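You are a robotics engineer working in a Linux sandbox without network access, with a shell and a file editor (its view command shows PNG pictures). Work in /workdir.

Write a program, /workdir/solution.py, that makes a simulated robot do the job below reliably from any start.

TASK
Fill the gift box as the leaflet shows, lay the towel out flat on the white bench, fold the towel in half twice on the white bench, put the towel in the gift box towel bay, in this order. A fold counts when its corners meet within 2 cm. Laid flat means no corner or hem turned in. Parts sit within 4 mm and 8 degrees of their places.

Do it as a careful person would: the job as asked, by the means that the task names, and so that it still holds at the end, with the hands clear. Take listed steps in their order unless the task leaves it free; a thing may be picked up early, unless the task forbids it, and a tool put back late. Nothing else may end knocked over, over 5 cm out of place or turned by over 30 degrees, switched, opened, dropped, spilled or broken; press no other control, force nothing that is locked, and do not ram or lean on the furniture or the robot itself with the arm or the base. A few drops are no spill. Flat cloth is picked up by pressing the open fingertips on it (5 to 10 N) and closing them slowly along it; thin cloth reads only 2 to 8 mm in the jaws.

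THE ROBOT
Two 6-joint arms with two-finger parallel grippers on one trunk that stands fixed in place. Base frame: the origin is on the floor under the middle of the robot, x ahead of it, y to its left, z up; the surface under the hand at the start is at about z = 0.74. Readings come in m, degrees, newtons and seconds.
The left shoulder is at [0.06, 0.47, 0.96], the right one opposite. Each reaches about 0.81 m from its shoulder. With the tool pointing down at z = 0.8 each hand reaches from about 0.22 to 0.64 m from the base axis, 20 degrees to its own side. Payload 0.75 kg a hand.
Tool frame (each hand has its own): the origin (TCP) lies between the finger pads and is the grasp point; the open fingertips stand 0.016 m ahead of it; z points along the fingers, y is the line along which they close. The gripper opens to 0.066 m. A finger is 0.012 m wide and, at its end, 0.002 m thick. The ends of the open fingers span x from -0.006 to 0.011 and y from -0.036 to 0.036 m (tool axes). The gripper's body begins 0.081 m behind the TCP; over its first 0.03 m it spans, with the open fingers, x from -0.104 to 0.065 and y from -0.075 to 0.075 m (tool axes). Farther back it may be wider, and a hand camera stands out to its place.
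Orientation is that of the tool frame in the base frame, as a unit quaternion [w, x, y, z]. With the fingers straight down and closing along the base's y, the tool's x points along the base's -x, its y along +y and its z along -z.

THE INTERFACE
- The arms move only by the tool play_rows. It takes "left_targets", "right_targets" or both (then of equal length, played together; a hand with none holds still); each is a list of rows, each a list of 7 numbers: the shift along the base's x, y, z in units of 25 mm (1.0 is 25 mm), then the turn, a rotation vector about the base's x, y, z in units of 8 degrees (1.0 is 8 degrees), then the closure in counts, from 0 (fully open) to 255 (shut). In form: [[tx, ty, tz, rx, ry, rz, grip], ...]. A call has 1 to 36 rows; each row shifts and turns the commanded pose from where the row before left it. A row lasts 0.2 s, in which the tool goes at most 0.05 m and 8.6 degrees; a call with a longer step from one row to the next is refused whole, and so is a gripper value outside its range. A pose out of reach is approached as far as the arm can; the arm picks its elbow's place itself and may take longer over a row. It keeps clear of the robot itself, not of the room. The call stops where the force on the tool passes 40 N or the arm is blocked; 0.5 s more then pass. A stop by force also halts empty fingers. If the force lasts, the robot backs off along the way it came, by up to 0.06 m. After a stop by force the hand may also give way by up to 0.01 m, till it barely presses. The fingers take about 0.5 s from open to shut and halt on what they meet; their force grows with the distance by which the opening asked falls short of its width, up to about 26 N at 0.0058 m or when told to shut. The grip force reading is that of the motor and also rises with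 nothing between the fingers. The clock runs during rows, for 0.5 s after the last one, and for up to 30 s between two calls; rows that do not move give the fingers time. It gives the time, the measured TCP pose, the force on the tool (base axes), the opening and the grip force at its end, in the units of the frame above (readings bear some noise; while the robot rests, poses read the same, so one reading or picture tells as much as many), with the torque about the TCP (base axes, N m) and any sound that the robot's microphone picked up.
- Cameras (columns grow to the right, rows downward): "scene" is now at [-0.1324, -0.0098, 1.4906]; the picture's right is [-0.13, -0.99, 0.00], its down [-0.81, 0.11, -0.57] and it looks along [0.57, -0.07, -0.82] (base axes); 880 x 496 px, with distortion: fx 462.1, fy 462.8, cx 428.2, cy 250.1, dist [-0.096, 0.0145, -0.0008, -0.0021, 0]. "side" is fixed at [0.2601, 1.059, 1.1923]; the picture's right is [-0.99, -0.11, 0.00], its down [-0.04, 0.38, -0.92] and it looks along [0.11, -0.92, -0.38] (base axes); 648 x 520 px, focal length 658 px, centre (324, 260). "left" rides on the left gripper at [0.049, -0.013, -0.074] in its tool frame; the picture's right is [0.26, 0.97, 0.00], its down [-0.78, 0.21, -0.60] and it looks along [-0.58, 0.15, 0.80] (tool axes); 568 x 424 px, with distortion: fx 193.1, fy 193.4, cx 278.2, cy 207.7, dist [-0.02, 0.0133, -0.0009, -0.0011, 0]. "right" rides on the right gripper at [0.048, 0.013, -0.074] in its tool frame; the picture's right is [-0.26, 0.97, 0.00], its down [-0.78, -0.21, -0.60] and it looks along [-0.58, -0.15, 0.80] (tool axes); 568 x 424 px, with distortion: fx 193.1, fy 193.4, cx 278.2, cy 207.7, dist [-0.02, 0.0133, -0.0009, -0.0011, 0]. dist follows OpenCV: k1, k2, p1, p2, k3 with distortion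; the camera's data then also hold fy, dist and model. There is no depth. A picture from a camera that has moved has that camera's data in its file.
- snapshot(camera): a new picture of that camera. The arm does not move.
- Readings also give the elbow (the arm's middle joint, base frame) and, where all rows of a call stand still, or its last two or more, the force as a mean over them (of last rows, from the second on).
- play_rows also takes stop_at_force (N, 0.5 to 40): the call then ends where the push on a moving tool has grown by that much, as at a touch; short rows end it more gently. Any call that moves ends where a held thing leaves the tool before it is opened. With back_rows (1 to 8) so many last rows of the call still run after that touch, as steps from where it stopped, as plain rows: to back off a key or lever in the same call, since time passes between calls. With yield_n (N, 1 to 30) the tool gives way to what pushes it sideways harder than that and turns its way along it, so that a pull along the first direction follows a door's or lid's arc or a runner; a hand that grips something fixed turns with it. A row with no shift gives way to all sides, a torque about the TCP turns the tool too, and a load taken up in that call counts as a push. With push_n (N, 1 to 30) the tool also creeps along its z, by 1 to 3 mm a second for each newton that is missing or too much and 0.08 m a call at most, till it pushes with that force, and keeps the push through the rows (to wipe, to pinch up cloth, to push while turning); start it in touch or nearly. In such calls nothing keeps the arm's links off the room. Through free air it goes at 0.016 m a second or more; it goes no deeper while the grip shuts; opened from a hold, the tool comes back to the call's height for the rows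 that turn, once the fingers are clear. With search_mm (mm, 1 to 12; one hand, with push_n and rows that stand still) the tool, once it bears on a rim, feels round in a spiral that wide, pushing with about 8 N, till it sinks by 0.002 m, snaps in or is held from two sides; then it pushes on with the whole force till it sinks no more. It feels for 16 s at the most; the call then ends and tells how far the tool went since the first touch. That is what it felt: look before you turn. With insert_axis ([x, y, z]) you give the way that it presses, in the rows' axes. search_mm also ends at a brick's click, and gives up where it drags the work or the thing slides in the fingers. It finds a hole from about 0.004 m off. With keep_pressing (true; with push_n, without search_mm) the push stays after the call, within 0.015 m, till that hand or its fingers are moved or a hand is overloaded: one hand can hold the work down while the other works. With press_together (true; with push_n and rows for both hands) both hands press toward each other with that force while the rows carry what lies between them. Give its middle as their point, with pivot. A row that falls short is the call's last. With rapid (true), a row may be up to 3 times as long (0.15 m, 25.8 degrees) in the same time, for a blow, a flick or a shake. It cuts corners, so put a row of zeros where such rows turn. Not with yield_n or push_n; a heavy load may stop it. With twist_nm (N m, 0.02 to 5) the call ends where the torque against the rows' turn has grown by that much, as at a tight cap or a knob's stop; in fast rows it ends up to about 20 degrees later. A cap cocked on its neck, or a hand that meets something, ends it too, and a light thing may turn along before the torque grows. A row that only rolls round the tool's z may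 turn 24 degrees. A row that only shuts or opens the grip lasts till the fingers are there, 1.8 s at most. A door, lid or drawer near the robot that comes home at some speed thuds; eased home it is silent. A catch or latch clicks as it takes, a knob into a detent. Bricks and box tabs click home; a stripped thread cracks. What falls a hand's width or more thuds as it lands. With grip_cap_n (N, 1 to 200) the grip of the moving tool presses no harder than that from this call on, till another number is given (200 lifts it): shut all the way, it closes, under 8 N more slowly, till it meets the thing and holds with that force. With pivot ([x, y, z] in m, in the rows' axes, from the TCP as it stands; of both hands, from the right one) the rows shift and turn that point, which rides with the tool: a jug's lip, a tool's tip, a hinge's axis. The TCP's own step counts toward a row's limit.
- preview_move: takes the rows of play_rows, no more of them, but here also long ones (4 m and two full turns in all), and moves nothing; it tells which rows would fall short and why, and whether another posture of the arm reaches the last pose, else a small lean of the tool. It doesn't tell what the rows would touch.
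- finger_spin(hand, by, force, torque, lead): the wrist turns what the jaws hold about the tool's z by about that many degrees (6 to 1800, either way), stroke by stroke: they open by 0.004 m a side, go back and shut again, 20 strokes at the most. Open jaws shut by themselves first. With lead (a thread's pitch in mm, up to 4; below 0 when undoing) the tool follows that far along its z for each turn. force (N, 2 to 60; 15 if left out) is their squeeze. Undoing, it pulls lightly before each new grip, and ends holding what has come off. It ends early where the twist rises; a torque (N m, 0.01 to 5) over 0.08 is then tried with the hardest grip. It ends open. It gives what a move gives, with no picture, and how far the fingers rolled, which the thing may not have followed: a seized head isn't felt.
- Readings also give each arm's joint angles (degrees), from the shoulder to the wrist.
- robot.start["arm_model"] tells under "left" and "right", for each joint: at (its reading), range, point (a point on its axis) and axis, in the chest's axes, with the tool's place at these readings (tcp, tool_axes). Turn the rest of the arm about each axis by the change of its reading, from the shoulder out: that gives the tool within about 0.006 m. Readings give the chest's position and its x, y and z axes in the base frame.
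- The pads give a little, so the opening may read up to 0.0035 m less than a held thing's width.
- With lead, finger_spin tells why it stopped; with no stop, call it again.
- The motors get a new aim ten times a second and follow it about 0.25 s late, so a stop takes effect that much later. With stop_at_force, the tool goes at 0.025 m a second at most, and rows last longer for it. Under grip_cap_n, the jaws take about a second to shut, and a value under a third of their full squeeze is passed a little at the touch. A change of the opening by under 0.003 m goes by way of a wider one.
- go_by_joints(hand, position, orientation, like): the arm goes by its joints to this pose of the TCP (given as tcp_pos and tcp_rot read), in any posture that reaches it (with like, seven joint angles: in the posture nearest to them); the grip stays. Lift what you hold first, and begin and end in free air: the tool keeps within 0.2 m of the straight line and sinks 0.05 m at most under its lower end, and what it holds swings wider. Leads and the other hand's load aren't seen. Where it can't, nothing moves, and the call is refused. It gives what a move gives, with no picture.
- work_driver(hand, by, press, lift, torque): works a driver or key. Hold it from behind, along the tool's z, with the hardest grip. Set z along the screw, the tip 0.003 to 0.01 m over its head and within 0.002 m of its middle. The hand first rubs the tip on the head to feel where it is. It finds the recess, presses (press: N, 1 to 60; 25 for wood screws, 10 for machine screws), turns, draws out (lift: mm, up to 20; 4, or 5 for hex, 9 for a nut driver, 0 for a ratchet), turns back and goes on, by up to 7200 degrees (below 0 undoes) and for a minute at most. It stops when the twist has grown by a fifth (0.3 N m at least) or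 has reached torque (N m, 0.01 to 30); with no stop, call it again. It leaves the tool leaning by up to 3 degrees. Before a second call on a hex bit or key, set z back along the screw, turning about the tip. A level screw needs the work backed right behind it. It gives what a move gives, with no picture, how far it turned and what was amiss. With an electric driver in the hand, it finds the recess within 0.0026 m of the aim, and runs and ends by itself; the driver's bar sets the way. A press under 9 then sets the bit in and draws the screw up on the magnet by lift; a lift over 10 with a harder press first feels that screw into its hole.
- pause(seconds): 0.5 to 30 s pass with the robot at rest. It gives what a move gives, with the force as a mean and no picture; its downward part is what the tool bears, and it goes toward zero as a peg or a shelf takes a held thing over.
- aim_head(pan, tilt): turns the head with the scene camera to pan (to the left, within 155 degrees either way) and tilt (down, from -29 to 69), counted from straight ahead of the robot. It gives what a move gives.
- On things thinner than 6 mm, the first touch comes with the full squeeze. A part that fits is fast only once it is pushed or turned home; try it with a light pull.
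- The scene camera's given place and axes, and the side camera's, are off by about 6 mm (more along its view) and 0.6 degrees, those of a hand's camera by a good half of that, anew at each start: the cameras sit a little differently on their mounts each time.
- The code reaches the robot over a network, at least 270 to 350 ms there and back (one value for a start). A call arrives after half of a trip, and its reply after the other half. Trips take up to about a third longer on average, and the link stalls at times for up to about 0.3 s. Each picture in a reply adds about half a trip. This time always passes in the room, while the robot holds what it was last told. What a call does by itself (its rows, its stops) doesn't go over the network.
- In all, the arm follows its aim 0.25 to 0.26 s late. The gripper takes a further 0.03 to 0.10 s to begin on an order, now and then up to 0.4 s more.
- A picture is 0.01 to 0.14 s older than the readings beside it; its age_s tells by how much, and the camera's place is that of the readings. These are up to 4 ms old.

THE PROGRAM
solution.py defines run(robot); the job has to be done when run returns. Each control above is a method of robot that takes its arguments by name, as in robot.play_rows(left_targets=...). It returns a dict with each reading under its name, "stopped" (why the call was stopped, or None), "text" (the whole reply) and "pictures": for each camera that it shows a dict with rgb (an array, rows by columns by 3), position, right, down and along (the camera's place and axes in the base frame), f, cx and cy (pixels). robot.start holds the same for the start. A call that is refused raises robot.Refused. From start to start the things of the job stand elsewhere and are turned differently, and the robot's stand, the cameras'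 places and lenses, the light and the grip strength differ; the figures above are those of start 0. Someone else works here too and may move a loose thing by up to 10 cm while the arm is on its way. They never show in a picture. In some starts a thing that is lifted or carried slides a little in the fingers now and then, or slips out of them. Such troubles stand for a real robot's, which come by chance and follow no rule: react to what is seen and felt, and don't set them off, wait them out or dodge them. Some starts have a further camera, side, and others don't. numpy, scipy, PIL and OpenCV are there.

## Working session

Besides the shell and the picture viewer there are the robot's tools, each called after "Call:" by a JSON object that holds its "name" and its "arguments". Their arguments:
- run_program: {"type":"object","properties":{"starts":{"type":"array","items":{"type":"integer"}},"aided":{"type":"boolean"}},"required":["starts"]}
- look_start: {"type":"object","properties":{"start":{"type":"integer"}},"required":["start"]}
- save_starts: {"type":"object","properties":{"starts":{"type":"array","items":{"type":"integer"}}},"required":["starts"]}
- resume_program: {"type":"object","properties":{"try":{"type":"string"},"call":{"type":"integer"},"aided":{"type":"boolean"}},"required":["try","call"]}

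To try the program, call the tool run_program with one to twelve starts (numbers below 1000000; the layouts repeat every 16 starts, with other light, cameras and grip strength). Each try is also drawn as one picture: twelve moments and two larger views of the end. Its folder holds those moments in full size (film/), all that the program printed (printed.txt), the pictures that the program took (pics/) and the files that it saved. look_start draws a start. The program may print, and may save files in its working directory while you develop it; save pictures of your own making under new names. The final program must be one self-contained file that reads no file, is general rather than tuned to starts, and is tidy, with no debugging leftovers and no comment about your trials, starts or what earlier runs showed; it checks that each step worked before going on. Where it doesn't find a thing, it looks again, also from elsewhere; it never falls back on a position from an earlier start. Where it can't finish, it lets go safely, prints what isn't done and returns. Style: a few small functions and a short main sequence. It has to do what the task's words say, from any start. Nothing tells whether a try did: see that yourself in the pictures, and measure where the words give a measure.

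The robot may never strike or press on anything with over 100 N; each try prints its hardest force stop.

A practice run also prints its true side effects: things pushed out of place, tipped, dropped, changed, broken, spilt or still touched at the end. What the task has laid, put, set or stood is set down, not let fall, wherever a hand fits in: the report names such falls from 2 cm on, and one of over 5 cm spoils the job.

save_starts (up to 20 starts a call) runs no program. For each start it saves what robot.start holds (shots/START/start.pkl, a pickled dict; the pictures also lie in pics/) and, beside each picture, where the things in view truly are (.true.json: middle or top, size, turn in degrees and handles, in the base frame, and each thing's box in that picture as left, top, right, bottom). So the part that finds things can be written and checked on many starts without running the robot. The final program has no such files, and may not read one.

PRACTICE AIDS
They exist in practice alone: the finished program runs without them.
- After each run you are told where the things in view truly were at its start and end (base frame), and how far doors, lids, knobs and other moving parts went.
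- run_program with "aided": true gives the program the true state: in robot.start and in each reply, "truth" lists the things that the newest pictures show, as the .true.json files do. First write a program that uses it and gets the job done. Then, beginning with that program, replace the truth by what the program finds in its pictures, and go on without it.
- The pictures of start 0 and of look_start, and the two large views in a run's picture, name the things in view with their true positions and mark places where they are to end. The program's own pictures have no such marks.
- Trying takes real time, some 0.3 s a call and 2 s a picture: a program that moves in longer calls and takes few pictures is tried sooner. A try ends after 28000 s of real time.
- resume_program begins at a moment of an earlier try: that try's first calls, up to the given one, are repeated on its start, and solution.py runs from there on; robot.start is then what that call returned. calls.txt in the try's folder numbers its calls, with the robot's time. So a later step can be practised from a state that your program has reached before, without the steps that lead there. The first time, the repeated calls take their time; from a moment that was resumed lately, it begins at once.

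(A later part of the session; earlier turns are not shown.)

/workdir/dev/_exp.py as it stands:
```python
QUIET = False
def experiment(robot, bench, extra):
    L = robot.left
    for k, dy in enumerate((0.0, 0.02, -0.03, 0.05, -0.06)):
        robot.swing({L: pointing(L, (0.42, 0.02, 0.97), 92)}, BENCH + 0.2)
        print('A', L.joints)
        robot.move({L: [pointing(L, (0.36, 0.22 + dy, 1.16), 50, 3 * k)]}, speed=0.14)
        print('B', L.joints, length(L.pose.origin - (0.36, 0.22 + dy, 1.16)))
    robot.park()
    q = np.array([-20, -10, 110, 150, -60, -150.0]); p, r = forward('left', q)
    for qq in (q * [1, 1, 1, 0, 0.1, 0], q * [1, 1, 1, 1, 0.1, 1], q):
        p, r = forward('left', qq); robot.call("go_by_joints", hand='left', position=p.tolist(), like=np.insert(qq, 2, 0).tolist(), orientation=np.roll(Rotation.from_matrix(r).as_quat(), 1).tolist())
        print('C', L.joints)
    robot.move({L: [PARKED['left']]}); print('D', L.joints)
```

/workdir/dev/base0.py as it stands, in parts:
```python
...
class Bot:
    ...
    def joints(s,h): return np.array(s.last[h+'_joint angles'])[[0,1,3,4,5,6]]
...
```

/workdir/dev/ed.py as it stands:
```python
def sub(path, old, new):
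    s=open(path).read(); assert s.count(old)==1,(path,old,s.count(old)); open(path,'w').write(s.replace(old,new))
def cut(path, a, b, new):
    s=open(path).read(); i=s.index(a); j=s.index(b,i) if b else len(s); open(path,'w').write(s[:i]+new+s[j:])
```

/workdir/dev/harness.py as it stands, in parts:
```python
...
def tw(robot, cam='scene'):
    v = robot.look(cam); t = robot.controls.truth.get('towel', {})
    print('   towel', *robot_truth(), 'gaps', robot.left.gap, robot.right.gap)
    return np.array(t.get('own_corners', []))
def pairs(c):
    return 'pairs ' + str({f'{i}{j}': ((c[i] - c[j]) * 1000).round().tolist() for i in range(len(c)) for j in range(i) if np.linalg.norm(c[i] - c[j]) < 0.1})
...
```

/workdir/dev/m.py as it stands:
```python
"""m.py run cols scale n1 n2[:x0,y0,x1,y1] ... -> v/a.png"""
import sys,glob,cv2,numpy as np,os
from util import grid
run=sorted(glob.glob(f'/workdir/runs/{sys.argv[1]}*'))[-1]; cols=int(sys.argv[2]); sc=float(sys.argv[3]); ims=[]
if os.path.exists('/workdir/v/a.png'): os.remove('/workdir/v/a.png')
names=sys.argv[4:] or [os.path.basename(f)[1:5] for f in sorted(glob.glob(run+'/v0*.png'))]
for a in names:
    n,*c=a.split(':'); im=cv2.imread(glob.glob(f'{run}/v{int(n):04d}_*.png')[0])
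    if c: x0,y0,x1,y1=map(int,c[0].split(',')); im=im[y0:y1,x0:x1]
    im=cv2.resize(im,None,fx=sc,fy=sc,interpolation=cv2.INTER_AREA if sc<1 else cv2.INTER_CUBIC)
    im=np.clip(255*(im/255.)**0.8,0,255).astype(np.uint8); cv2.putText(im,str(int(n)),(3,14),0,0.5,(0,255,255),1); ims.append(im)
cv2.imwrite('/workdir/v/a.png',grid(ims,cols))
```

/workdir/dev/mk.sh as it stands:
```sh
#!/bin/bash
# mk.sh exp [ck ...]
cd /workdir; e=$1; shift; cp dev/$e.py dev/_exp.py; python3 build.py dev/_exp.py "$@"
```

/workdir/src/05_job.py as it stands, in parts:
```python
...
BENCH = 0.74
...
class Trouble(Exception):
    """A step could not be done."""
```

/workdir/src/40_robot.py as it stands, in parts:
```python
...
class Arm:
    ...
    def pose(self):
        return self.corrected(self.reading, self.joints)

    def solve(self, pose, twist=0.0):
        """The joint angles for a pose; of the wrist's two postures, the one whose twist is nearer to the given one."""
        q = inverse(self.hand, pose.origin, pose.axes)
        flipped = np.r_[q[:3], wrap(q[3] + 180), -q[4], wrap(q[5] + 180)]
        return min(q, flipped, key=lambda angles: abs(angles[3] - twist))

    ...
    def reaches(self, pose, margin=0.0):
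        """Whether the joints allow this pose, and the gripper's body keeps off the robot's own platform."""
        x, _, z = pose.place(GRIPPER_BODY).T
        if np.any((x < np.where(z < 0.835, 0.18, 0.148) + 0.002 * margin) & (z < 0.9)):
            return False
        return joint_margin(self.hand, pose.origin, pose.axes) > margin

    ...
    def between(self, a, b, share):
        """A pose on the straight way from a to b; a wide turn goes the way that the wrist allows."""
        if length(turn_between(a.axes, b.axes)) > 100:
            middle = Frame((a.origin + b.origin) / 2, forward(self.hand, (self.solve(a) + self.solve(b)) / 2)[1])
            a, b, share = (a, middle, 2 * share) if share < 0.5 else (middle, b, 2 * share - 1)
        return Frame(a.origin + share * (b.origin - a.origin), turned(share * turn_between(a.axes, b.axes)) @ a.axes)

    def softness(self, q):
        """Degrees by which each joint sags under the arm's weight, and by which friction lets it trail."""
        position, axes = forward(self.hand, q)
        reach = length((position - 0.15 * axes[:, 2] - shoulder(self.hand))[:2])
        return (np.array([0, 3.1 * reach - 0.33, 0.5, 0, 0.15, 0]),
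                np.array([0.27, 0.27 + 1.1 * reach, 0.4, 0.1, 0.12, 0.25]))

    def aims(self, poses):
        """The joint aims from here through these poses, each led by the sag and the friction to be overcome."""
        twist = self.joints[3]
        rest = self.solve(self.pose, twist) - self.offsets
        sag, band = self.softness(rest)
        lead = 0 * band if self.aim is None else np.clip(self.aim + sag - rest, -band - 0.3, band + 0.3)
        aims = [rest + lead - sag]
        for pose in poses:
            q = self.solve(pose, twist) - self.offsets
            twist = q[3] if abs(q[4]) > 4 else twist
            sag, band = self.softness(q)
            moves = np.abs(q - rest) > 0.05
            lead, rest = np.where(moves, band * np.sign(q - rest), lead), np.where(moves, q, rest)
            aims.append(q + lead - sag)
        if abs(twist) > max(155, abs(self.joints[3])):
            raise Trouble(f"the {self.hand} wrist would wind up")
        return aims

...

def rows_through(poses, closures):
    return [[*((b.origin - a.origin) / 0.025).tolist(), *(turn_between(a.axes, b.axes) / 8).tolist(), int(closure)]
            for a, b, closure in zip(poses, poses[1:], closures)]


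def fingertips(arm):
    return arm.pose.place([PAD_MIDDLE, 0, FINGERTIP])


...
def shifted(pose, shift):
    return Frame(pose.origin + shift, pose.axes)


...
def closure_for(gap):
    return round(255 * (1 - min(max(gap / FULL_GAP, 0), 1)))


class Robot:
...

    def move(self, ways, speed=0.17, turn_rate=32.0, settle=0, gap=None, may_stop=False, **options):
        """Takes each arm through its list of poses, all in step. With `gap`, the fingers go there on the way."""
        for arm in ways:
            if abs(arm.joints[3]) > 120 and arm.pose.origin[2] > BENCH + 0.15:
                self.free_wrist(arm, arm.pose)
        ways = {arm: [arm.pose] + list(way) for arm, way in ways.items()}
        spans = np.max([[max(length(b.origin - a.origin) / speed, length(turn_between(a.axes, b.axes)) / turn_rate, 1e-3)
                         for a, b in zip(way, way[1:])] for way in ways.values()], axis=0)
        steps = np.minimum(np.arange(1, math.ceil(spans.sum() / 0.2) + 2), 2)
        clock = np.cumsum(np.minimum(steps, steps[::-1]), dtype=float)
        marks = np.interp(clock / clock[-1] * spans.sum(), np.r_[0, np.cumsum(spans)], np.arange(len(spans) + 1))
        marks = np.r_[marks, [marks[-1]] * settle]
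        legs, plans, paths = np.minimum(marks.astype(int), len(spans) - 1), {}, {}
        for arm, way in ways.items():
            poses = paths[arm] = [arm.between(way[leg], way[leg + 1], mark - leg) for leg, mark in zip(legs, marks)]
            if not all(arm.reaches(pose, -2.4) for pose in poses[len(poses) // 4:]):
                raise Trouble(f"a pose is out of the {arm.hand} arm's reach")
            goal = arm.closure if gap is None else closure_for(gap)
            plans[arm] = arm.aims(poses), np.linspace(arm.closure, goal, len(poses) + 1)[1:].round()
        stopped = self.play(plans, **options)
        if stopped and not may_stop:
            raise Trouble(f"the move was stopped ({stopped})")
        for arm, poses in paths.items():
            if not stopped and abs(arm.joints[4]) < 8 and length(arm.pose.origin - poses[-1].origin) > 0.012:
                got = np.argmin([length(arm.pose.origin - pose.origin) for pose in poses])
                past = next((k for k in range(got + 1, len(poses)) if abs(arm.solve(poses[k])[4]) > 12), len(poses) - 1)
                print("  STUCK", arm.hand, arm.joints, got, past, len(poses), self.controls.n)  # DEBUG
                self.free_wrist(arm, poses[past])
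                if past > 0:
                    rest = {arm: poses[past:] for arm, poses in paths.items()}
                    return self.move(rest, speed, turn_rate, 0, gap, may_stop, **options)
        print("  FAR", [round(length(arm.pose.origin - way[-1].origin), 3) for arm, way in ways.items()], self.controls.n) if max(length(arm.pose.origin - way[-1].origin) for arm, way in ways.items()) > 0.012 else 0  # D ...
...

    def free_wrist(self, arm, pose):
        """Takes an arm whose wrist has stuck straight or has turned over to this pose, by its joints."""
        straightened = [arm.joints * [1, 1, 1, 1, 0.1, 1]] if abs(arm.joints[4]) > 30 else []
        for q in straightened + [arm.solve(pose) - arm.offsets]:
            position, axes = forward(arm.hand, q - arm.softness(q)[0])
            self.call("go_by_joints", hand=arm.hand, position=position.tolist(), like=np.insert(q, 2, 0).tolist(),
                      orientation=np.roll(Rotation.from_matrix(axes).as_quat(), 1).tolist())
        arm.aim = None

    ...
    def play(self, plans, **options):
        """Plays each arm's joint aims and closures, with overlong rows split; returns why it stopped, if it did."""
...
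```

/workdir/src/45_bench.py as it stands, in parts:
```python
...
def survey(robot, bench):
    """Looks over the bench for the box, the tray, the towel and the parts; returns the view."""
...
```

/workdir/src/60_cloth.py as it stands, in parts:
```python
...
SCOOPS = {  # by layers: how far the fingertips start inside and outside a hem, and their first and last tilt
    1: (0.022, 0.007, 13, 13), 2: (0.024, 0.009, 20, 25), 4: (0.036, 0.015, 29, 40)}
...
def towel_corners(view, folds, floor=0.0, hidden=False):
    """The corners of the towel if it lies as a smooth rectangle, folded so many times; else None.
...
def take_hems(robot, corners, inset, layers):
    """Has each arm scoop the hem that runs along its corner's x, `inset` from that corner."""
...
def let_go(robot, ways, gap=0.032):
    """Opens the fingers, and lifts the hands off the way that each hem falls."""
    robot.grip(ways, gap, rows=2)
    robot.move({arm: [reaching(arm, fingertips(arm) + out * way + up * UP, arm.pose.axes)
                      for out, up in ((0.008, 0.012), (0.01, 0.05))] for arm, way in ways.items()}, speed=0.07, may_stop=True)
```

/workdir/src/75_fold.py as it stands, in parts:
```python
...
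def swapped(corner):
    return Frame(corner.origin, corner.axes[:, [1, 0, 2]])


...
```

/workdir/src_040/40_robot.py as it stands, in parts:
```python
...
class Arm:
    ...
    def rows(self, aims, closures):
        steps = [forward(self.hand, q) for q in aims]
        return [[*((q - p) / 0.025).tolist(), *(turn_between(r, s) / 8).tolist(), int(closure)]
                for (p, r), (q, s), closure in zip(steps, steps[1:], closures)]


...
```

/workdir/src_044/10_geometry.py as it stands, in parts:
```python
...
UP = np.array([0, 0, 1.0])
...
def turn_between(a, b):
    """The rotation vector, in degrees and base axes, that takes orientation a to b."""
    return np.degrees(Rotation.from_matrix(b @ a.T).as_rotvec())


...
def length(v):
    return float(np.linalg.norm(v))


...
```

```bash
cd /workdir; PYTHONPATH=dev python3 - <<'E'
from ed import *
R='src/40_robot.py'
cut(R,'    def move(self, ways,','    def free_wrist','''    def move(self, ways, speed=0.17, turn_rate=32.0, settle=0, gap=None, may_stop=False, **options):
        """Takes each arm through its list of poses, all in step. With `gap`, the fingers go there on the way."""
        paths = in_step(ways, speed, turn_rate, settle)
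        aims = {arm: arm.aims(poses) for arm, poses in paths.items()}
        count, plans = min(map(len, aims.values())), {}
        for arm, poses in paths.items():
            closures = np.linspace(arm.closure, arm.closure if gap is None else closure_for(gap), len(poses) + 1)
            plans[arm] = aims[arm][:count], closures[1:].round()
        stopped = count > 1 and self.play(plans, **options)
        if stopped and not may_stop:
            raise Trouble(f"the move was stopped ({stopped})")
        for arm, poses in paths.items():
            away = [length(arm.pose.origin - pose.origin) for pose in poses]
            print("  FAR", arm.hand, round(away[-1], 3), self.controls.n) if away[-1] > 0.012 else 0  # DEBUG
            if not stopped and (len(aims[arm]) == count <= len(poses) or abs(arm.joints[4]) < 8 and away[-1] > 0.012):
                bent = [k for k in range(np.argmin(away) + 1, len(poses)) if abs(arm.solve(poses[k])[4]) > 12]
                print("  STUCK", arm.hand, arm.joints, bent[:1], len(poses), self.controls.n)  # DEBUG
                self.free_wrist(arm, poses[bent[0] if bent else -1])
                if bent:
                    return self.move({arm: paths[arm][bent[0]:] for arm in paths}, speed, turn_rate, 0, gap, may_stop)
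        if not may_stop and any(length(arm.pose.origin - poses[-1].origin) > 0.035 for arm, poses in paths.items()):
            raise Trouble("an arm did not get where it was sent")

''')
sub(R,'''def rows_through(poses''','''def in_step(ways, speed, turn_rate, settle):
    """For each arm, a pose a row along its way; all arms pass their waypoints together, and rest for `settle` rows."""
    ways = {arm: [arm.pose] + list(way) for arm, way in ways.items()}
    spans = np.max([[max(length(b.origin - a.origin) / speed, length(turn_between(a.axes, b.axes)) / turn_rate, 1e-3)
                     for a, b in zip(way, way[1:])] for way in ways.values()], axis=0)
    steps = np.minimum(np.arange(1, math.ceil(spans.sum() / 0.2) + 2), 2)
    clock = np.cumsum(np.minimum(steps, steps[::-1]), dtype=float)
    marks = np.interp(clock / clock[-1] * spans.sum(), np.r_[0, np.cumsum(spans)], np.arange(len(spans) + 1))
    marks = np.r_[marks, [marks[-1]] * settle]
    legs = np.minimum(marks.astype(int), len(spans) - 1)
    return {arm: [arm.between(way[leg], way[leg + 1], mark - leg) for leg, mark in zip(legs, marks)]
            for arm, way in ways.items()}


def rows_through(poses''')
sub(R,'''        """The joint aims from here through these poses, each led by the sag and the friction to be overcome."""
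        twist = self.joints[3]
''','''        """The joint aims from here through these poses, each led by the sag and the friction to be overcome.

        They end early where the wrist would turn over."""
        if not all(self.reaches(pose, -2.4) for pose in poses[len(poses) // 4:]):
            raise Trouble(f"a pose is out of the {self.hand} arm's reach")
        twist = self.joints[3]
''')
sub(R,'''            sag, band = self.softness(q)
            moves =''','''            if abs(twist) > 125:
                break
            sag, band = self.softness(q)
            moves =''')
sub(R,'''        if abs(twist) > max(155, abs(self.joints[3])):
            raise Trouble(f"the {self.hand} wrist would wind up")
''','')
E
grep -n "stop_at_force\|push_n\|yield_n\|options" src/*.py | cut -c1-170; dev/mk.sh e_w
```

```text
src/40_robot.py:165:    def move(self, ways, speed=0.17, turn_rate=32.0, settle=0, gap=None, may_stop=False, **options):
src/40_robot.py:173:        stopped = count > 1 and self.play(plans, **options)
src/40_robot.py:197:    def swing(self, goals, level=BENCH, **options):
src/40_robot.py:199:        self.move({arm: arm.arc(raised(arm, level), goal) for arm, goal in goals.items()}, **options)
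src/40_robot.py:201:    def play(self, plans, **options):
src/40_robot.py:211:            stopped = self.call("play_rows", **{arm.hand + "_targets": table for arm, table in batch.items()}, **options)
src/40_robot.py:218:    def grip(self, arms, gap, rows=1, **options):
src/40_robot.py:225:        return self.call("play_rows", **targets, **options)
src/40_robot.py:227:    def settle_at(self, goals, tolerance=0.001, tries=4, **options):
src/40_robot.py:233:            self.move(ways, speed=0.06, **options)
src/40_robot.py:235:    def travel(self, arm, goal, level, **options):
src/40_robot.py:239:        self.move({arm: way + [goal]}, **options)
src/50_parts.py:50:    points, options = gripper_points(arm.hand, min(2 * kind.radius + play, FULL_GAP)), []
src/50_parts.py:56:                options.append((abs(arm.solve(pose)[5]) / 100 + (4, 1.5, 0.5, 0)[room - 1], pose))
src/50_parts.py:57:    return min(options, key=lambda option: option[0], default=None)
src/50_parts.py:67:    options = []
src/50_parts.py:74:                options.append(Carry(cost, lean, take[1].axes, put[1].axes, arm, goal))
src/50_parts.py:75:    return min(options, default=None)
src/60_cloth.py:34:    robot.call("play_rows", push_n=force, **{
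src/62_room.py:18:    middle, options = grid[bench.towel].mean(0), []
src/62_room.py:30:                options.append((best - abs(turn) / 20000, arm, pose))
src/62_room.py:31:    return [option[1:] for option in sorted(options, key=lambda option: -option[0])]
src/75_fold.py:74:    obstacles, options = Obstacles(bench.heights(towel=False)), []
src/75_fold.py:84:            options.append((turn / 100 + (1.5, 0.5, 0, 0)[room - 1] - tilt / 50, way, poses))
src/75_fold.py:85:    if not options:
src/75_fold.py:87:    return min(options, key=lambda option: option[0])[1:]
```

Call:
{"name": "run_program", "arguments": {"starts": [0]}}

```text
start 0: the program ran to its end; ended at 78 s after 27 calls; force stops 0; side effects: none; picture: runs/046_start0/film.png
truly, at the start (base frame, m): gift box middle [0.45, -0.369, 0.758], turned -173.0 degrees; shampoo bottle middle [0.556, 0.012, 0.781], turned -158.0 degrees; body wash bottle middle [0.474, -0.049, 0.781], turned 112.0 degrees; lotion bottle middle [0.564, -0.171, 0.781], turned 162.0 degrees; bath oil bottle middle [0.348, 0.114, 0.781], turned 98.0 degrees; bath salt jar middle [0.326, -0.02, 0.766], turned -52.0 degrees; hand cream jar middle [0.459, -0.162, 0.763], turned -168.0 degrees; candle tin middle [0.445, 0.122, 0.761], turned -161.0 degrees; towel middle [0.457, 0.279, 0.773], its own corners [[0.359, 0.289, 0.747], [0.447, 0.339, 0.747], [0.6, 0.235, 0.757], [0.488, 0.351, 0.798]], 23% lying open; white bench top [0.59, -0.08, 0.74], turned -90.0 degrees; gift box towel bay top [0.519, -0.36, 0.744], turned -173.0 degrees; towel tray middle [0.476, 0.334, 0.751], turned -75.0 degrees
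truly, at the end (base frame, m): gift box middle [0.45, -0.369, 0.758], turned -173.0 degrees; shampoo bottle middle [0.556, 0.012, 0.781], turned -158.0 degrees; body wash bottle middle [0.474, -0.049, 0.781], turned 112.0 degrees; lotion bottle middle [0.564, -0.171, 0.781], turned 162.0 degrees; bath oil bottle middle [0.348, 0.114, 0.781], turned 98.0 degrees; bath salt jar middle [0.326, -0.02, 0.766], turned -52.0 degrees; hand cream jar middle [0.459, -0.162, 0.763], turned -168.0 degrees; candle tin middle [0.445, 0.122, 0.761], turned -161.0 degrees; towel middle [0.457, 0.279, 0.773], its own corners [[0.359, 0.289, 0.747], [0.447, 0.339, 0.747], [0.6, 0.235, 0.757], [0.488, 0.351, 0.798]], 23% lying open; white bench top [0.59, -0.08, 0.74], turned -90.0 degrees; gift box towel bay top [0.519, -0.36, 0.744], turned -173.0 degrees; grey lead middle [0.384, -0.905, 0.743]; grey plug middle [0.522, -0.859, 0.746], turned -90.0 degrees
A [ 51.3  27.8 113.9   0.4 -53.    0. ]
  FAR left 0.124 2
  STUCK left [ 46.5 -10.2 123.3  29.8  -1.9 -28.4] [7] 12 2
B [ 39.8 -23.3 106.7  -0.5  45.5   0.5] 0.007988742078700532
A [ 50.9  26.7 114.2   0.  -53.6   0.2]
  FAR left 0.128 6
  STUCK left [ 46.1 -11.1 124.   48.2  -4.4 -45. ] [7] 12 6
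B [ 39.1 -25.6 108.5  -5.1  46.1   6.5] 0.008469356528095861
A [ 50.9  26.9 113.9  -0.3 -53.3   0.7]
  FAR left 0.111 10
  STUCK left [ 49.1  -7.7 119.8  68.2  -5.5 -65.3] [7] 11 10
B [ 46.5 -19.2 103.3 -10.3  45.9  13.5] 0.008171291207636645
A [ 51.4  26.6 114.5   0.7 -53.5  -0.2]
  FAR left 0.115 14
  STUCK left [  46.6  -17.2  124.8  123.   -12.3 -116.4] [8] 13 14
B [ 40.4 -28.3 110.4 -16.1  49.   21.1] 0.007932843122109515
A [ 51.3  26.8 114.2   0.2 -53.4   0.2]
  FAR left 0.09 18
  STUCK left [  52.2   -7.2  115.9  113.5  -11.5 -108.2] [6] 10 18
B [ 52.5 -14.7  99.2 -19.8  47.7  25.8] 0.008963258336118763
C [-20.5  -9.6 111.1  -3.   -5.4   2.9]
C [ -20.1   -9.5  110.9  148.    -6.4 -147.7]
C [ -20.    -9.5  110.8  150.5  -59.9 -150.3]
  FAR left 0.144 24
  STUCK left [ -20.    -9.5  110.8  150.5  -59.9 -150.3] [1] 7 24
D [-39.  -21.9 119.3  -0.4  82.1  -8.3]
end t=77.3 real=87
```

```bash
cd /workdir; cat > solution.py <<'E'
import time
def run(robot):
    print(time.time(), list(robot.start.keys())[:3], robot.start['time_s'])
E
```

```text
(no output)
```

Call:
{"name": "resume_program", "arguments": {"try": "046_start0", "call": 8}}

```text
start 0: the program ran to its end; ended at 21 s after 0 calls; force stops 0; side effects: none; picture: runs/047_start0/film.png
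truly, at the start (base frame, m): gift box middle [0.45, -0.369, 0.758], turned -173.0 degrees; shampoo bottle middle [0.556, 0.012, 0.781], turned -158.0 degrees; body wash bottle middle [0.474, -0.049, 0.781], turned 112.0 degrees; lotion bottle middle [0.564, -0.171, 0.781], turned 162.0 degrees; bath oil bottle middle [0.348, 0.114, 0.781], turned 98.0 degrees; bath salt jar middle [0.326, -0.02, 0.766], turned -52.0 degrees; hand cream jar middle [0.459, -0.162, 0.763], turned -168.0 degrees; candle tin middle [0.445, 0.122, 0.761], turned -161.0 degrees; towel middle [0.457, 0.279, 0.773], its own corners [[0.359, 0.289, 0.747], [0.447, 0.339, 0.747], [0.6, 0.235, 0.757], [0.488, 0.351, 0.798]], 23% lying open; white bench top [0.59, -0.08, 0.74], turned -90.0 degrees; gift box towel bay top [0.519, -0.36, 0.744], turned -173.0 degrees; towel tray middle [0.476, 0.334, 0.751], turned -75.0 degrees
truly, at the end (base frame, m): gift box middle [0.45, -0.369, 0.758], turned -173.0 degrees; shampoo bottle middle [0.556, 0.012, 0.781], turned -158.0 degrees; body wash bottle middle [0.474, -0.049, 0.781], turned 112.0 degrees; lotion bottle middle [0.564, -0.171, 0.781], turned 162.0 degrees; bath oil bottle middle [0.348, 0.114, 0.781], turned 98.0 degrees; bath salt jar middle [0.326, -0.02, 0.766], turned -52.0 degrees; hand cream jar middle [0.459, -0.162, 0.763], turned -168.0 degrees; candle tin middle [0.445, 0.122, 0.761], turned -161.0 degrees; towel middle [0.457, 0.279, 0.773], its own corners [[0.359, 0.289, 0.747], [0.447, 0.339, 0.747], [0.6, 0.235, 0.757], [0.488, 0.351, 0.798]], 23% lying open; white bench top [0.59, -0.08, 0.74], turned -90.0 degrees; gift box towel bay top [0.519, -0.36, 0.744], turned -173.0 degrees
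1798064400.3188055 ['stopped', 'text', 'time_s'] 21.1
```

Call:
{"name": "resume_program", "arguments": {"try": "044_start17", "call": 10}}

```text
start 17: the program ran to its end; ended at 24 s after 0 calls; force stops 0; side effects: none; picture: runs/048_start17/film.png
truly, at the start (base frame, m): gift box middle [0.439, -0.372, 0.758], turned -90.0 degrees; shampoo bottle middle [0.595, -0.143, 0.781], turned -50.0 degrees; body wash bottle middle [0.373, 0.066, 0.781], turned -98.0 degrees; lotion bottle middle [0.504, -0.09, 0.781], turned -44.0 degrees; bath oil bottle middle [0.464, 0.046, 0.781], turned 156.0 degrees; bath salt jar middle [0.423, -0.047, 0.766], turned 45.0 degrees; hand cream jar middle [0.316, -0.051, 0.763], turned -136.0 degrees; candle tin middle [0.438, 0.121, 0.761], turned 162.0 degrees; towel middle [0.47, 0.262, 0.765], its own corners [[0.365, 0.278, 0.743], [0.453, 0.3, 0.747], [0.618, 0.201, 0.743], [0.413, 0.191, 0.743]], 32% lying open; white bench top [0.59, -0.08, 0.74], turned -90.0 degrees; gift box towel bay top [0.439, -0.302, 0.744], turned -90.0 degrees; towel tray middle [0.537, 0.355, 0.751], turned -102.0 degrees
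truly, at the end (base frame, m): gift box middle [0.439, -0.372, 0.758], turned -90.0 degrees; shampoo bottle middle [0.595, -0.143, 0.781], turned -50.0 degrees; body wash bottle middle [0.373, 0.066, 0.781], turned -98.0 degrees; lotion bottle middle [0.504, -0.09, 0.781], turned -44.0 degrees; bath oil bottle middle [0.464, 0.046, 0.781], turned 156.0 degrees; bath salt jar middle [0.423, -0.047, 0.766], turned 45.0 degrees; hand cream jar middle [0.316, -0.051, 0.763], turned -136.0 degrees; candle tin middle [0.438, 0.121, 0.761], turned 162.0 degrees; towel middle [0.47, 0.262, 0.765], its own corners [[0.365, 0.278, 0.743], [0.453, 0.3, 0.747], [0.618, 0.201, 0.743], [0.413, 0.191, 0.743]], 32% lying open; white bench top [0.59, -0.08, 0.74], turned -90.0 degrees; gift box towel bay top [0.439, -0.302, 0.744], turned -90.0 degrees
1798064458.578323 ['stopped', 'text', 'time_s'] 23.7
```

```bash
ls /workdir/runs | tail -3
```

```text
046_start0
047_start0
048_start17
```

```bash
cd /workdir; cat > dev/e_s.py <<'E'
QUIET = True
def experiment(robot, bench, extra):
    SCOOPS[4] = (0.03, 0.012, 20, 36)
    survey(robot, bench); corners = towel_corners(bench.view, 2); print(pairs(tw(robot)))
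    arm, inset = robot.right, 0.052
    corner = take_hems(robot, {arm: swapped(corners[1])}, inset, 4)[arm]
    print('corner', corner.origin, corner.axes[:, 0], 'tips', fingertips(arm))
    p = arm.pose; z0 = fingertips(arm)[2]
    for z in (0.04, 0.06, 0.08):
        robot.move({arm: [shifted(p, (BENCH + z - z0) * UP)]}, speed=0.06, may_stop=True)
        print('tips', fingertips(arm)); tw(robot, 'right'); tw(robot)
E
dev/mk.sh e_s runs/044_start18/ck_done3_375.pkl
```

```text
runs/044_start18/ck_done3_375.pkl resume at call 375
```

Call:
{"name": "resume_program", "arguments": {"try": "044_start18", "call": 375, "aided": true}}

```text
start 18: the program ran to its end; ended at 719 s after 17 calls; force stops 0; side effects: gift tray was pushed out of place; gift towel is still touched; picture: runs/049_start18/film.png
truly, at the start (base frame, m): gift box middle [0.437, -0.391, 0.758], turned -99.0 degrees; shampoo bottle middle [0.46, 0.12, 0.781], turned 76.0 degrees; body wash bottle middle [0.548, 0.013, 0.781], turned -71.0 degrees; lotion bottle middle [0.399, 0.131, 0.781], turned -75.0 degrees; bath oil bottle middle [0.292, 0.023, 0.781], turned -162.0 degrees; bath salt jar middle [0.417, 0.033, 0.766], turned -16.0 degrees; hand cream jar middle [0.475, -0.163, 0.763], turned 28.0 degrees; candle tin middle [0.277, -0.073, 0.761], turned -12.0 degrees; towel middle [0.41, 0.329, 0.773], its own corners [[0.281, 0.344, 0.744], [0.42, 0.4, 0.749], [0.536, 0.285, 0.747], [0.436, 0.396, 0.749]], 22% lying open; white bench top [0.54, -0.03, 0.74], turned -90.0 degrees; gift box towel bay top [0.448, -0.322, 0.744], turned -99.0 degrees; towel tray middle [0.49, 0.368, 0.751], turned -113.0 degrees
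truly, at the end (base frame, m): gift box middle [0.437, -0.391, 0.758], turned -99.0 degrees; shampoo bottle middle [0.509, -0.535, 0.785], turned -12.0 degrees; body wash bottle middle [0.449, -0.524, 0.785], turned -89.0 degrees; lotion bottle middle [0.387, -0.516, 0.785], turned -63.0 degrees; bath oil bottle middle [0.326, -0.506, 0.785], turned 119.0 degrees; bath salt jar middle [0.512, -0.466, 0.77], turned -145.0 degrees; hand cream jar middle [0.427, -0.453, 0.767], turned 60.0 degrees; candle tin middle [0.343, -0.44, 0.765], turned -31.0 degrees; towel middle [0.406, 0.135, 0.767], its own corners [[0.456, 0.046, 0.801], [0.458, 0.046, 0.814], [0.461, 0.045, 0.827], [0.457, 0.057, 0.832]], 24% lying open; white bench top [0.54, -0.03, 0.74], turned -90.0 degrees; gift box towel bay top [0.448, -0.322, 0.744], turned -99.0 degrees; leaflet middle [0.75, -0.161, 0.873], turned -86.0 degrees
```

```bash
cd /workdir/dev; r=$(ls ../runs | tail -1); grep -v "^ *$" ../runs/$r/printed.txt | cut -c1-220; python3 m.py $r 3 0.8
```

```text
   [376 scene]
  corners [[0.475, 0.25], [0.474, 0.028], [0.329, 0.036], [0.333, 0.247]] [1.0, 0.96, 1.0, 0.99] 0 [ 7. 20. -5. 18.] 0
  truth ([[0.464, 0.034, 0.743], [0.465, 0.03, 0.749], [0.465, 0.023, 0.755], [0.463, 0.039, 0.769]], 0.27)
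   [377 scene]
   towel [[0.464, 0.034, 0.743], [0.465, 0.03, 0.749], [0.465, 0.023, 0.755], [0.463, 0.039, 0.769]] 0.27 gaps 0.0316 0.0316
pairs {'10': [1.0, -4.0, 6.0], '20': [1.0, -11.0, 12.0], '21': [0.0, -7.0, 6.0], '30': [-1.0, 5.0, 26.0], '31': [-2.0, 9.0, 20.0], '32': [-2.0, 16.0, 14.0]}
   [379 right]
  corner right [-3. -1.  0.] 0.93 corner 1 off [ 6. -3. -1.] (z [0.743 0.749 0.755 0.769])
  touch [(np.float64(3.2), np.float64(15.4))]
  FAR right 0.02 383
  scoop [('right', 0.0078)]
corner [0.471 0.027 0.748] [-0.996  0.087  0.   ] tips [0.423 0.067 0.754]
  FAR right 0.019 384
tips [0.416 0.06  0.764]
   [385 right]
   towel [[0.45, 0.04, 0.749], [0.452, 0.039, 0.763], [0.456, 0.038, 0.776], [0.452, 0.05, 0.783]] 0.26 gaps 0.0316 0.0076
   [386 scene]
   towel [[0.45, 0.04, 0.749], [0.452, 0.039, 0.763], [0.456, 0.038, 0.776], [0.452, 0.05, 0.783]] 0.26 gaps 0.0316 0.0076
tips [0.418 0.064 0.789]
   [388 right]
   towel [[0.453, 0.045, 0.774], [0.456, 0.045, 0.79], [0.459, 0.044, 0.802], [0.454, 0.056, 0.809]] 0.25 gaps 0.0316 0.0076
   [389 scene]
   towel [[0.453, 0.045, 0.774], [0.456, 0.045, 0.79], [0.459, 0.044, 0.802], [0.454, 0.056, 0.81]] 0.25 gaps 0.0316 0.0076
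tips [0.42  0.065 0.814]
   [391 right]
   towel [[0.456, 0.045, 0.8], [0.458, 0.046, 0.814], [0.461, 0.045, 0.826], [0.457, 0.057, 0.832]] 0.24 gaps 0.0316 0.0076
   [392 scene]
   towel [[0.456, 0.046, 0.801], [0.458, 0.046, 0.814], [0.461, 0.045, 0.827], [0.457, 0.057, 0.832]] 0.24 gaps 0.0316 0.0076
end t=718.0 real=89
```

```bash
ls /workdir/runs | tail -2
```

```text
048_start17
049_start18
```

View /workdir/v/a.png

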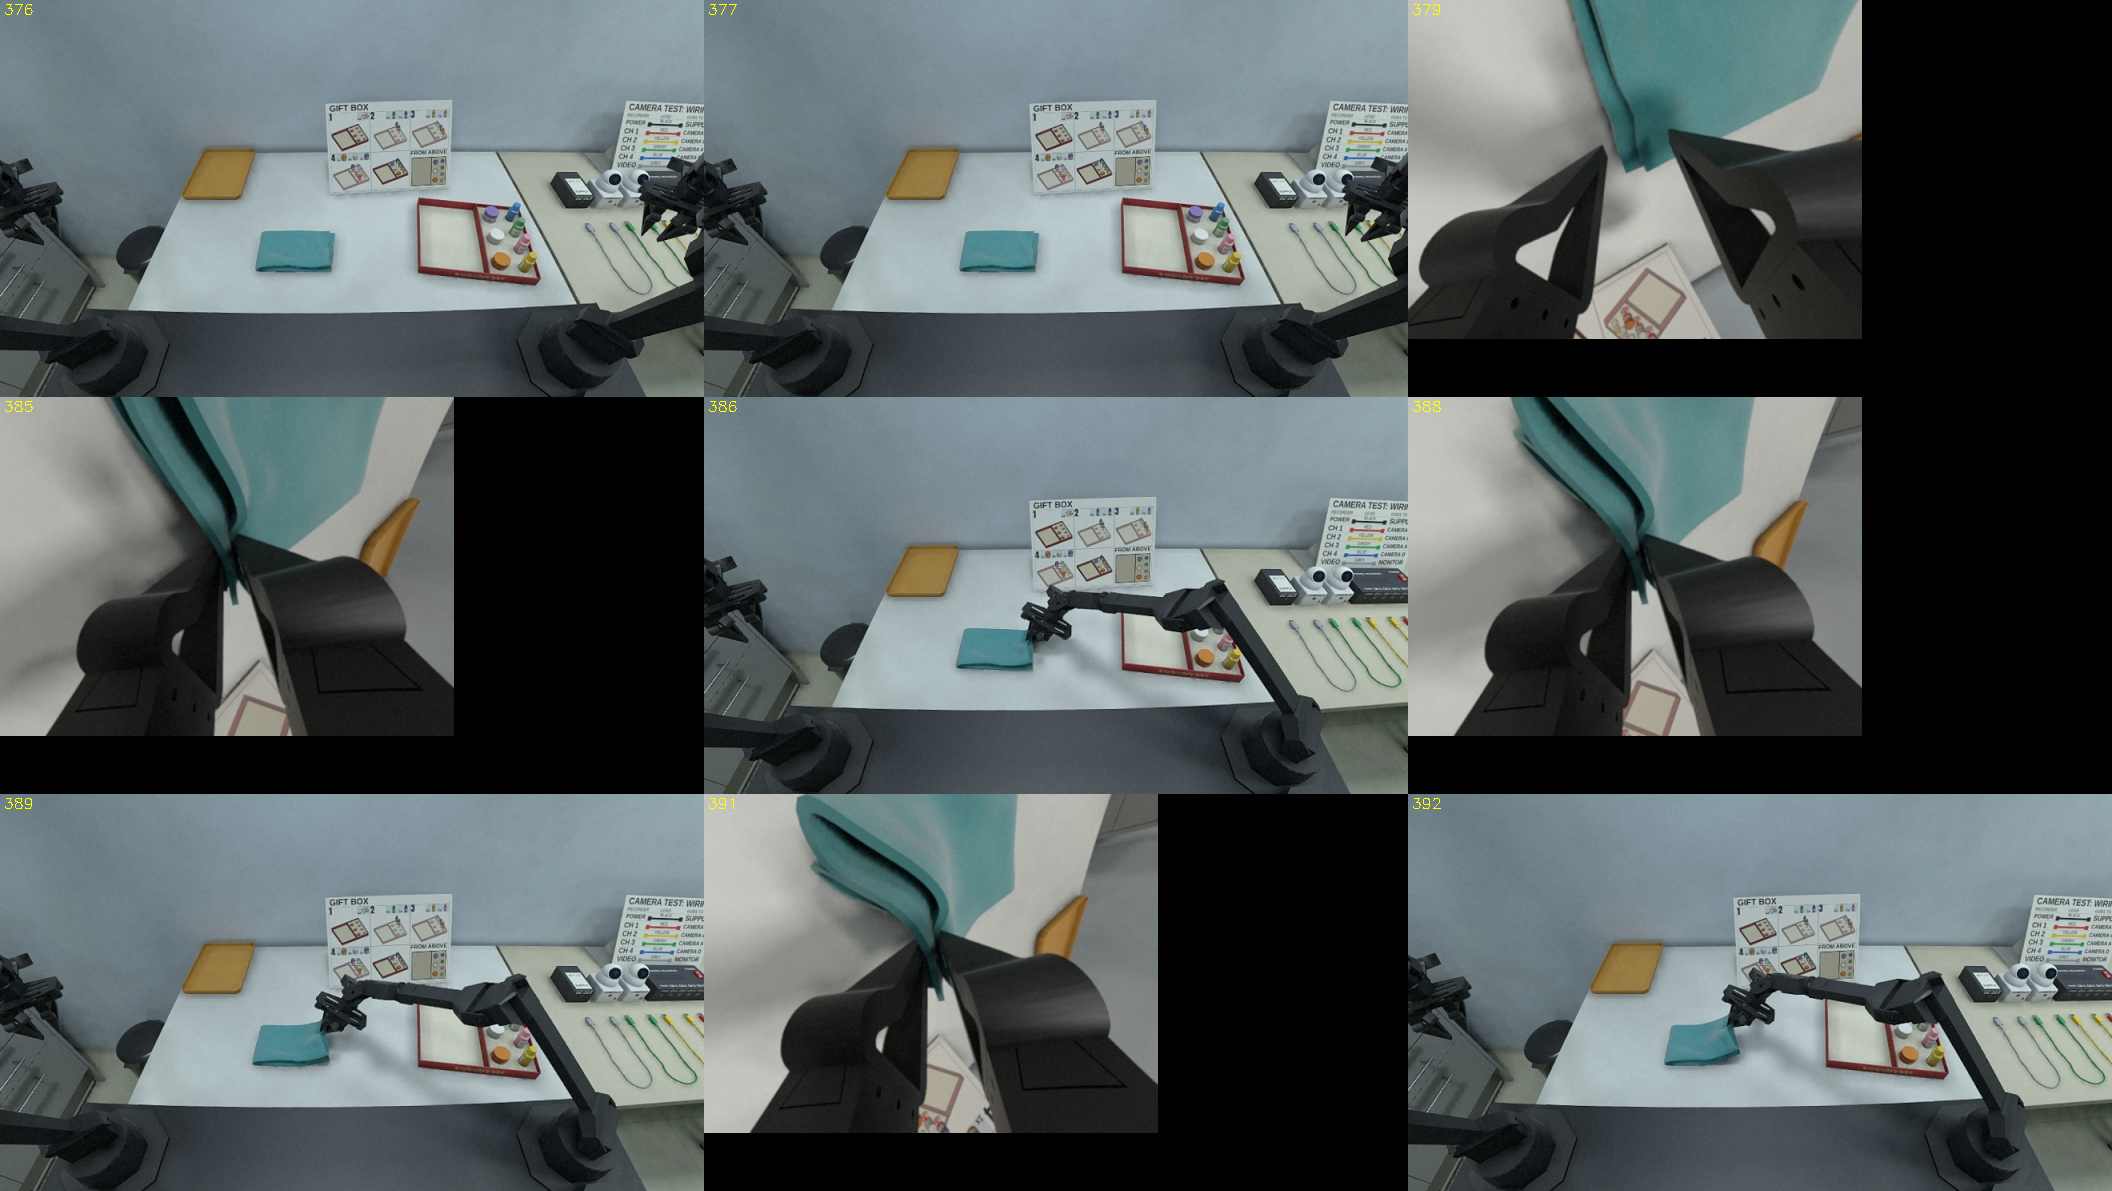

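```bash
cd /workdir; sed -i 's/SCOOPS\[4\] = (0.03, 0.012, 20, 36)/SCOOPS[4] = (0.03, 0.010, 13, 30)/; s/for z in (0.04, 0.06, 0.08)/for z in (0.05, 0.075)/' dev/e_s.py; dev/mk.sh e_s runs/044_start18/ck_done3_375.pkl
```

```text
runs/044_start18/ck_done3_375.pkl resume at call 375
```

Call:
{"name": "resume_program", "arguments": {"try": "044_start18", "call": 375, "aided": true}}

```text
start 18: the program ran to its end; ended at 716 s after 14 calls; force stops 0; side effects: gift tray was pushed out of place; gift towel is still touched; picture: runs/050_start18/film.png
truly, at the start (base frame, m): gift box middle [0.437, -0.391, 0.758], turned -99.0 degrees; shampoo bottle middle [0.46, 0.12, 0.781], turned 76.0 degrees; body wash bottle middle [0.548, 0.013, 0.781], turned -71.0 degrees; lotion bottle middle [0.399, 0.131, 0.781], turned -75.0 degrees; bath oil bottle middle [0.292, 0.023, 0.781], turned -162.0 degrees; bath salt jar middle [0.417, 0.033, 0.766], turned -16.0 degrees; hand cream jar middle [0.475, -0.163, 0.763], turned 28.0 degrees; candle tin middle [0.277, -0.073, 0.761], turned -12.0 degrees; towel middle [0.41, 0.329, 0.773], its own corners [[0.281, 0.344, 0.744], [0.42, 0.4, 0.749], [0.536, 0.285, 0.747], [0.436, 0.396, 0.749]], 22% lying open; white bench top [0.54, -0.03, 0.74], turned -90.0 degrees; gift box towel bay top [0.448, -0.322, 0.744], turned -99.0 degrees; towel tray middle [0.49, 0.368, 0.751], turned -113.0 degrees
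truly, at the end (base frame, m): gift box middle [0.437, -0.391, 0.758], turned -99.0 degrees; shampoo bottle middle [0.509, -0.535, 0.785], turned -12.0 degrees; body wash bottle middle [0.449, -0.524, 0.785], turned -89.0 degrees; lotion bottle middle [0.387, -0.516, 0.785], turned -63.0 degrees; bath oil bottle middle [0.326, -0.506, 0.785], turned 119.0 degrees; bath salt jar middle [0.512, -0.466, 0.77], turned -145.0 degrees; hand cream jar middle [0.427, -0.453, 0.767], turned 60.0 degrees; candle tin middle [0.343, -0.44, 0.765], turned -31.0 degrees; towel middle [0.408, 0.132, 0.765], its own corners [[0.46, 0.045, 0.8], [0.459, 0.042, 0.812], [0.461, 0.039, 0.826], [0.458, 0.055, 0.826]], 24% lying open; gift box towel bay top [0.448, -0.322, 0.744], turned -99.0 degrees; leaflet middle [0.75, -0.161, 0.873], turned -86.0 degrees
```

```bash
cd /workdir/dev; r=$(ls ../runs | tail -1); grep -v "^ *$" ../runs/$r/printed.txt | tail -n +7 | cut -c1-160; python3 m.py $r 2 0.7 $(ls ../runs/$r/v0*png | tail -4 | sed 's/.*\/v0*\([0-9]*\)_.*/\1/')
```

```text
   [379 right]
  corner right [-6. -4.  0.] 1.0 corner 1 off [ 3. -7. -1.] (z [0.743 0.749 0.755 0.769])
  touch [(np.float64(3.7), np.float64(11.1))]
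  FAR right 0.02 383
  scoop [('right', 0.0076)]
corner [0.468 0.023 0.748] [-0.99   0.139  0.   ] tips [0.424 0.063 0.754]
  FAR right 0.02 384
tips [0.416 0.056 0.773]
   [385 right]
   towel [[0.451, 0.036, 0.76], [0.453, 0.036, 0.775], [0.456, 0.034, 0.789], [0.452, 0.049, 0.79]] 0.25 gaps 0.0316 0.0073
   [386 scene]
   towel [[0.451, 0.036, 0.76], [0.453, 0.036, 0.775], [0.456, 0.034, 0.789], [0.452, 0.049, 0.79]] 0.25 gaps 0.0316 0.0073
tips [0.421 0.062 0.809]
   [388 right]
   towel [[0.459, 0.044, 0.799], [0.459, 0.042, 0.812], [0.461, 0.039, 0.825], [0.458, 0.055, 0.826]] 0.24 gaps 0.0316 0.0073
   [389 scene]
   towel [[0.46, 0.045, 0.799], [0.459, 0.042, 0.812], [0.461, 0.039, 0.825], [0.458, 0.055, 0.826]] 0.24 gaps 0.0316 0.0073
end t=715.1 real=49
```

```bash
cd /workdir; cat > dev/e_s.py <<'E'
QUIET = True
def experiment(robot, bench, extra):
    survey(robot, bench); corners = towel_corners(bench.view, 2)
    arm, corner = robot.right, swapped(corners[1])
    for sc, inset in (((0.036, 0.015, 29, 40), 0.06), ((0.036, 0.015, 35, 45), 0.06), ((0.03, 0.012, 20, 36), 0.06), ((0.036, 0.015, 29, 40), 0.06)):
        SCOOPS[4] = sc
        corner = take_hems(robot, {arm: corner}, inset, 4)[arm]
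        p = arm.pose; z0 = fingertips(arm)[2]
        robot.move({arm: [shifted(p, (BENCH + 0.085 - z0) * UP)]}, speed=0.06, may_stop=True)
        c = tw(robot, 'right'); print('RES', sc, arm.gap, ((c - fingertips(arm)) @ arm.pose.axes * 1000).round().tolist())
        robot.move({arm: [shifted(p, 0.03 * UP), shifted(p, (BENCH + 0.018 - z0) * UP)]}, speed=0.06, may_stop=True)
        let_go(robot, {arm: -corner.axes[:, 1]}); print('RES', pairs(tw(robot, 'right')))
E
dev/mk.sh e_s runs/044_start18/ck_done3_375.pkl
```

```text
runs/044_start18/ck_done3_375.pkl resume at call 375
```

Call:
{"name": "resume_program", "arguments": {"try": "044_start18", "call": 375, "aided": true}}

```text
start 18: the program ran to its end; ended at 722 s after 15 calls; force stops 0; side effects: gift tray was pushed out of place; picture: runs/051_start18/film.png
truly, at the start (base frame, m): gift box middle [0.437, -0.391, 0.758], turned -99.0 degrees; shampoo bottle middle [0.46, 0.12, 0.781], turned 76.0 degrees; body wash bottle middle [0.548, 0.013, 0.781], turned -71.0 degrees; lotion bottle middle [0.399, 0.131, 0.781], turned -75.0 degrees; bath oil bottle middle [0.292, 0.023, 0.781], turned -162.0 degrees; bath salt jar middle [0.417, 0.033, 0.766], turned -16.0 degrees; hand cream jar middle [0.475, -0.163, 0.763], turned 28.0 degrees; candle tin middle [0.277, -0.073, 0.761], turned -12.0 degrees; towel middle [0.41, 0.329, 0.773], its own corners [[0.281, 0.344, 0.744], [0.42, 0.4, 0.749], [0.536, 0.285, 0.747], [0.436, 0.396, 0.749]], 22% lying open; white bench top [0.54, -0.03, 0.74], turned -90.0 degrees; gift box towel bay top [0.448, -0.322, 0.744], turned -99.0 degrees; towel tray middle [0.49, 0.368, 0.751], turned -113.0 degrees
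truly, at the end (base frame, m): gift box middle [0.437, -0.391, 0.758], turned -99.0 degrees; shampoo bottle middle [0.509, -0.535, 0.785], turned -12.0 degrees; body wash bottle middle [0.449, -0.524, 0.785], turned -89.0 degrees; lotion bottle middle [0.387, -0.516, 0.785], turned -63.0 degrees; bath oil bottle middle [0.326, -0.506, 0.785], turned 119.0 degrees; bath salt jar middle [0.512, -0.466, 0.77], turned -145.0 degrees; hand cream jar middle [0.427, -0.453, 0.767], turned 60.0 degrees; candle tin middle [0.343, -0.44, 0.765], turned -31.0 degrees; towel middle [0.405, 0.129, 0.752], its own corners [[0.46, 0.026, 0.743], [0.462, 0.021, 0.749], [0.46, 0.018, 0.755], [0.465, 0.033, 0.768]], 27% lying open; white bench top [0.54, -0.03, 0.74], turned -90.0 degrees; gift box towel bay top [0.448, -0.322, 0.744], turned -99.0 degrees; leaflet middle [0.75, -0.161, 0.873], turned -86.0 degrees
```

```bash
cd /workdir/dev; r=$(ls ../runs | tail -1); grep "RES\|touch\|corner right\|scoop\|Trouble\|^   \[" ../runs/$r/printed.txt | cut -c1-200 | tr '\n' '~' | sed 's/~   \[/ [/g' | tr '~' '\n'
```

```text
   [376 scene] [378 right]
  corner right [-3. -1.  0.] 0.96 corner 1 off [ 6. -3. -1.] (z [0.743 0.749 0.755 0.769])
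  touch [(np.float64(3.5), np.float64(13.7))]
  scoop [('right', 0.0087)] [384 right]
RES (0.036, 0.015, 29, 40) 0.0084 [[-46.0, -16.0, -4.0], [-47.0, -5.0, -17.0], [-48.0, -1.0, -27.0], [-41.0, 14.0, -21.0]] [388 right]
RES pairs {'10': [-2.0, 12.0, 50.0], '20': [-3.0, 11.0, 62.0], '21': [-1.0, -1.0, 12.0], '30': [4.0, 31.0, 63.0], '31': [6.0, 19.0, 13.0], '32': [7.0, 20.0, 1.0]} [390 right]
  corner right [ 9. -2.  0.] 0.34 corner 1 off [18.  4. -1.] (z [0.743 0.749 0.755 0.768])
    raise Trouble("a corner of the towel is not where it was seen")
<run_path>.Trouble: a corner of the towel is not where it was seen
```

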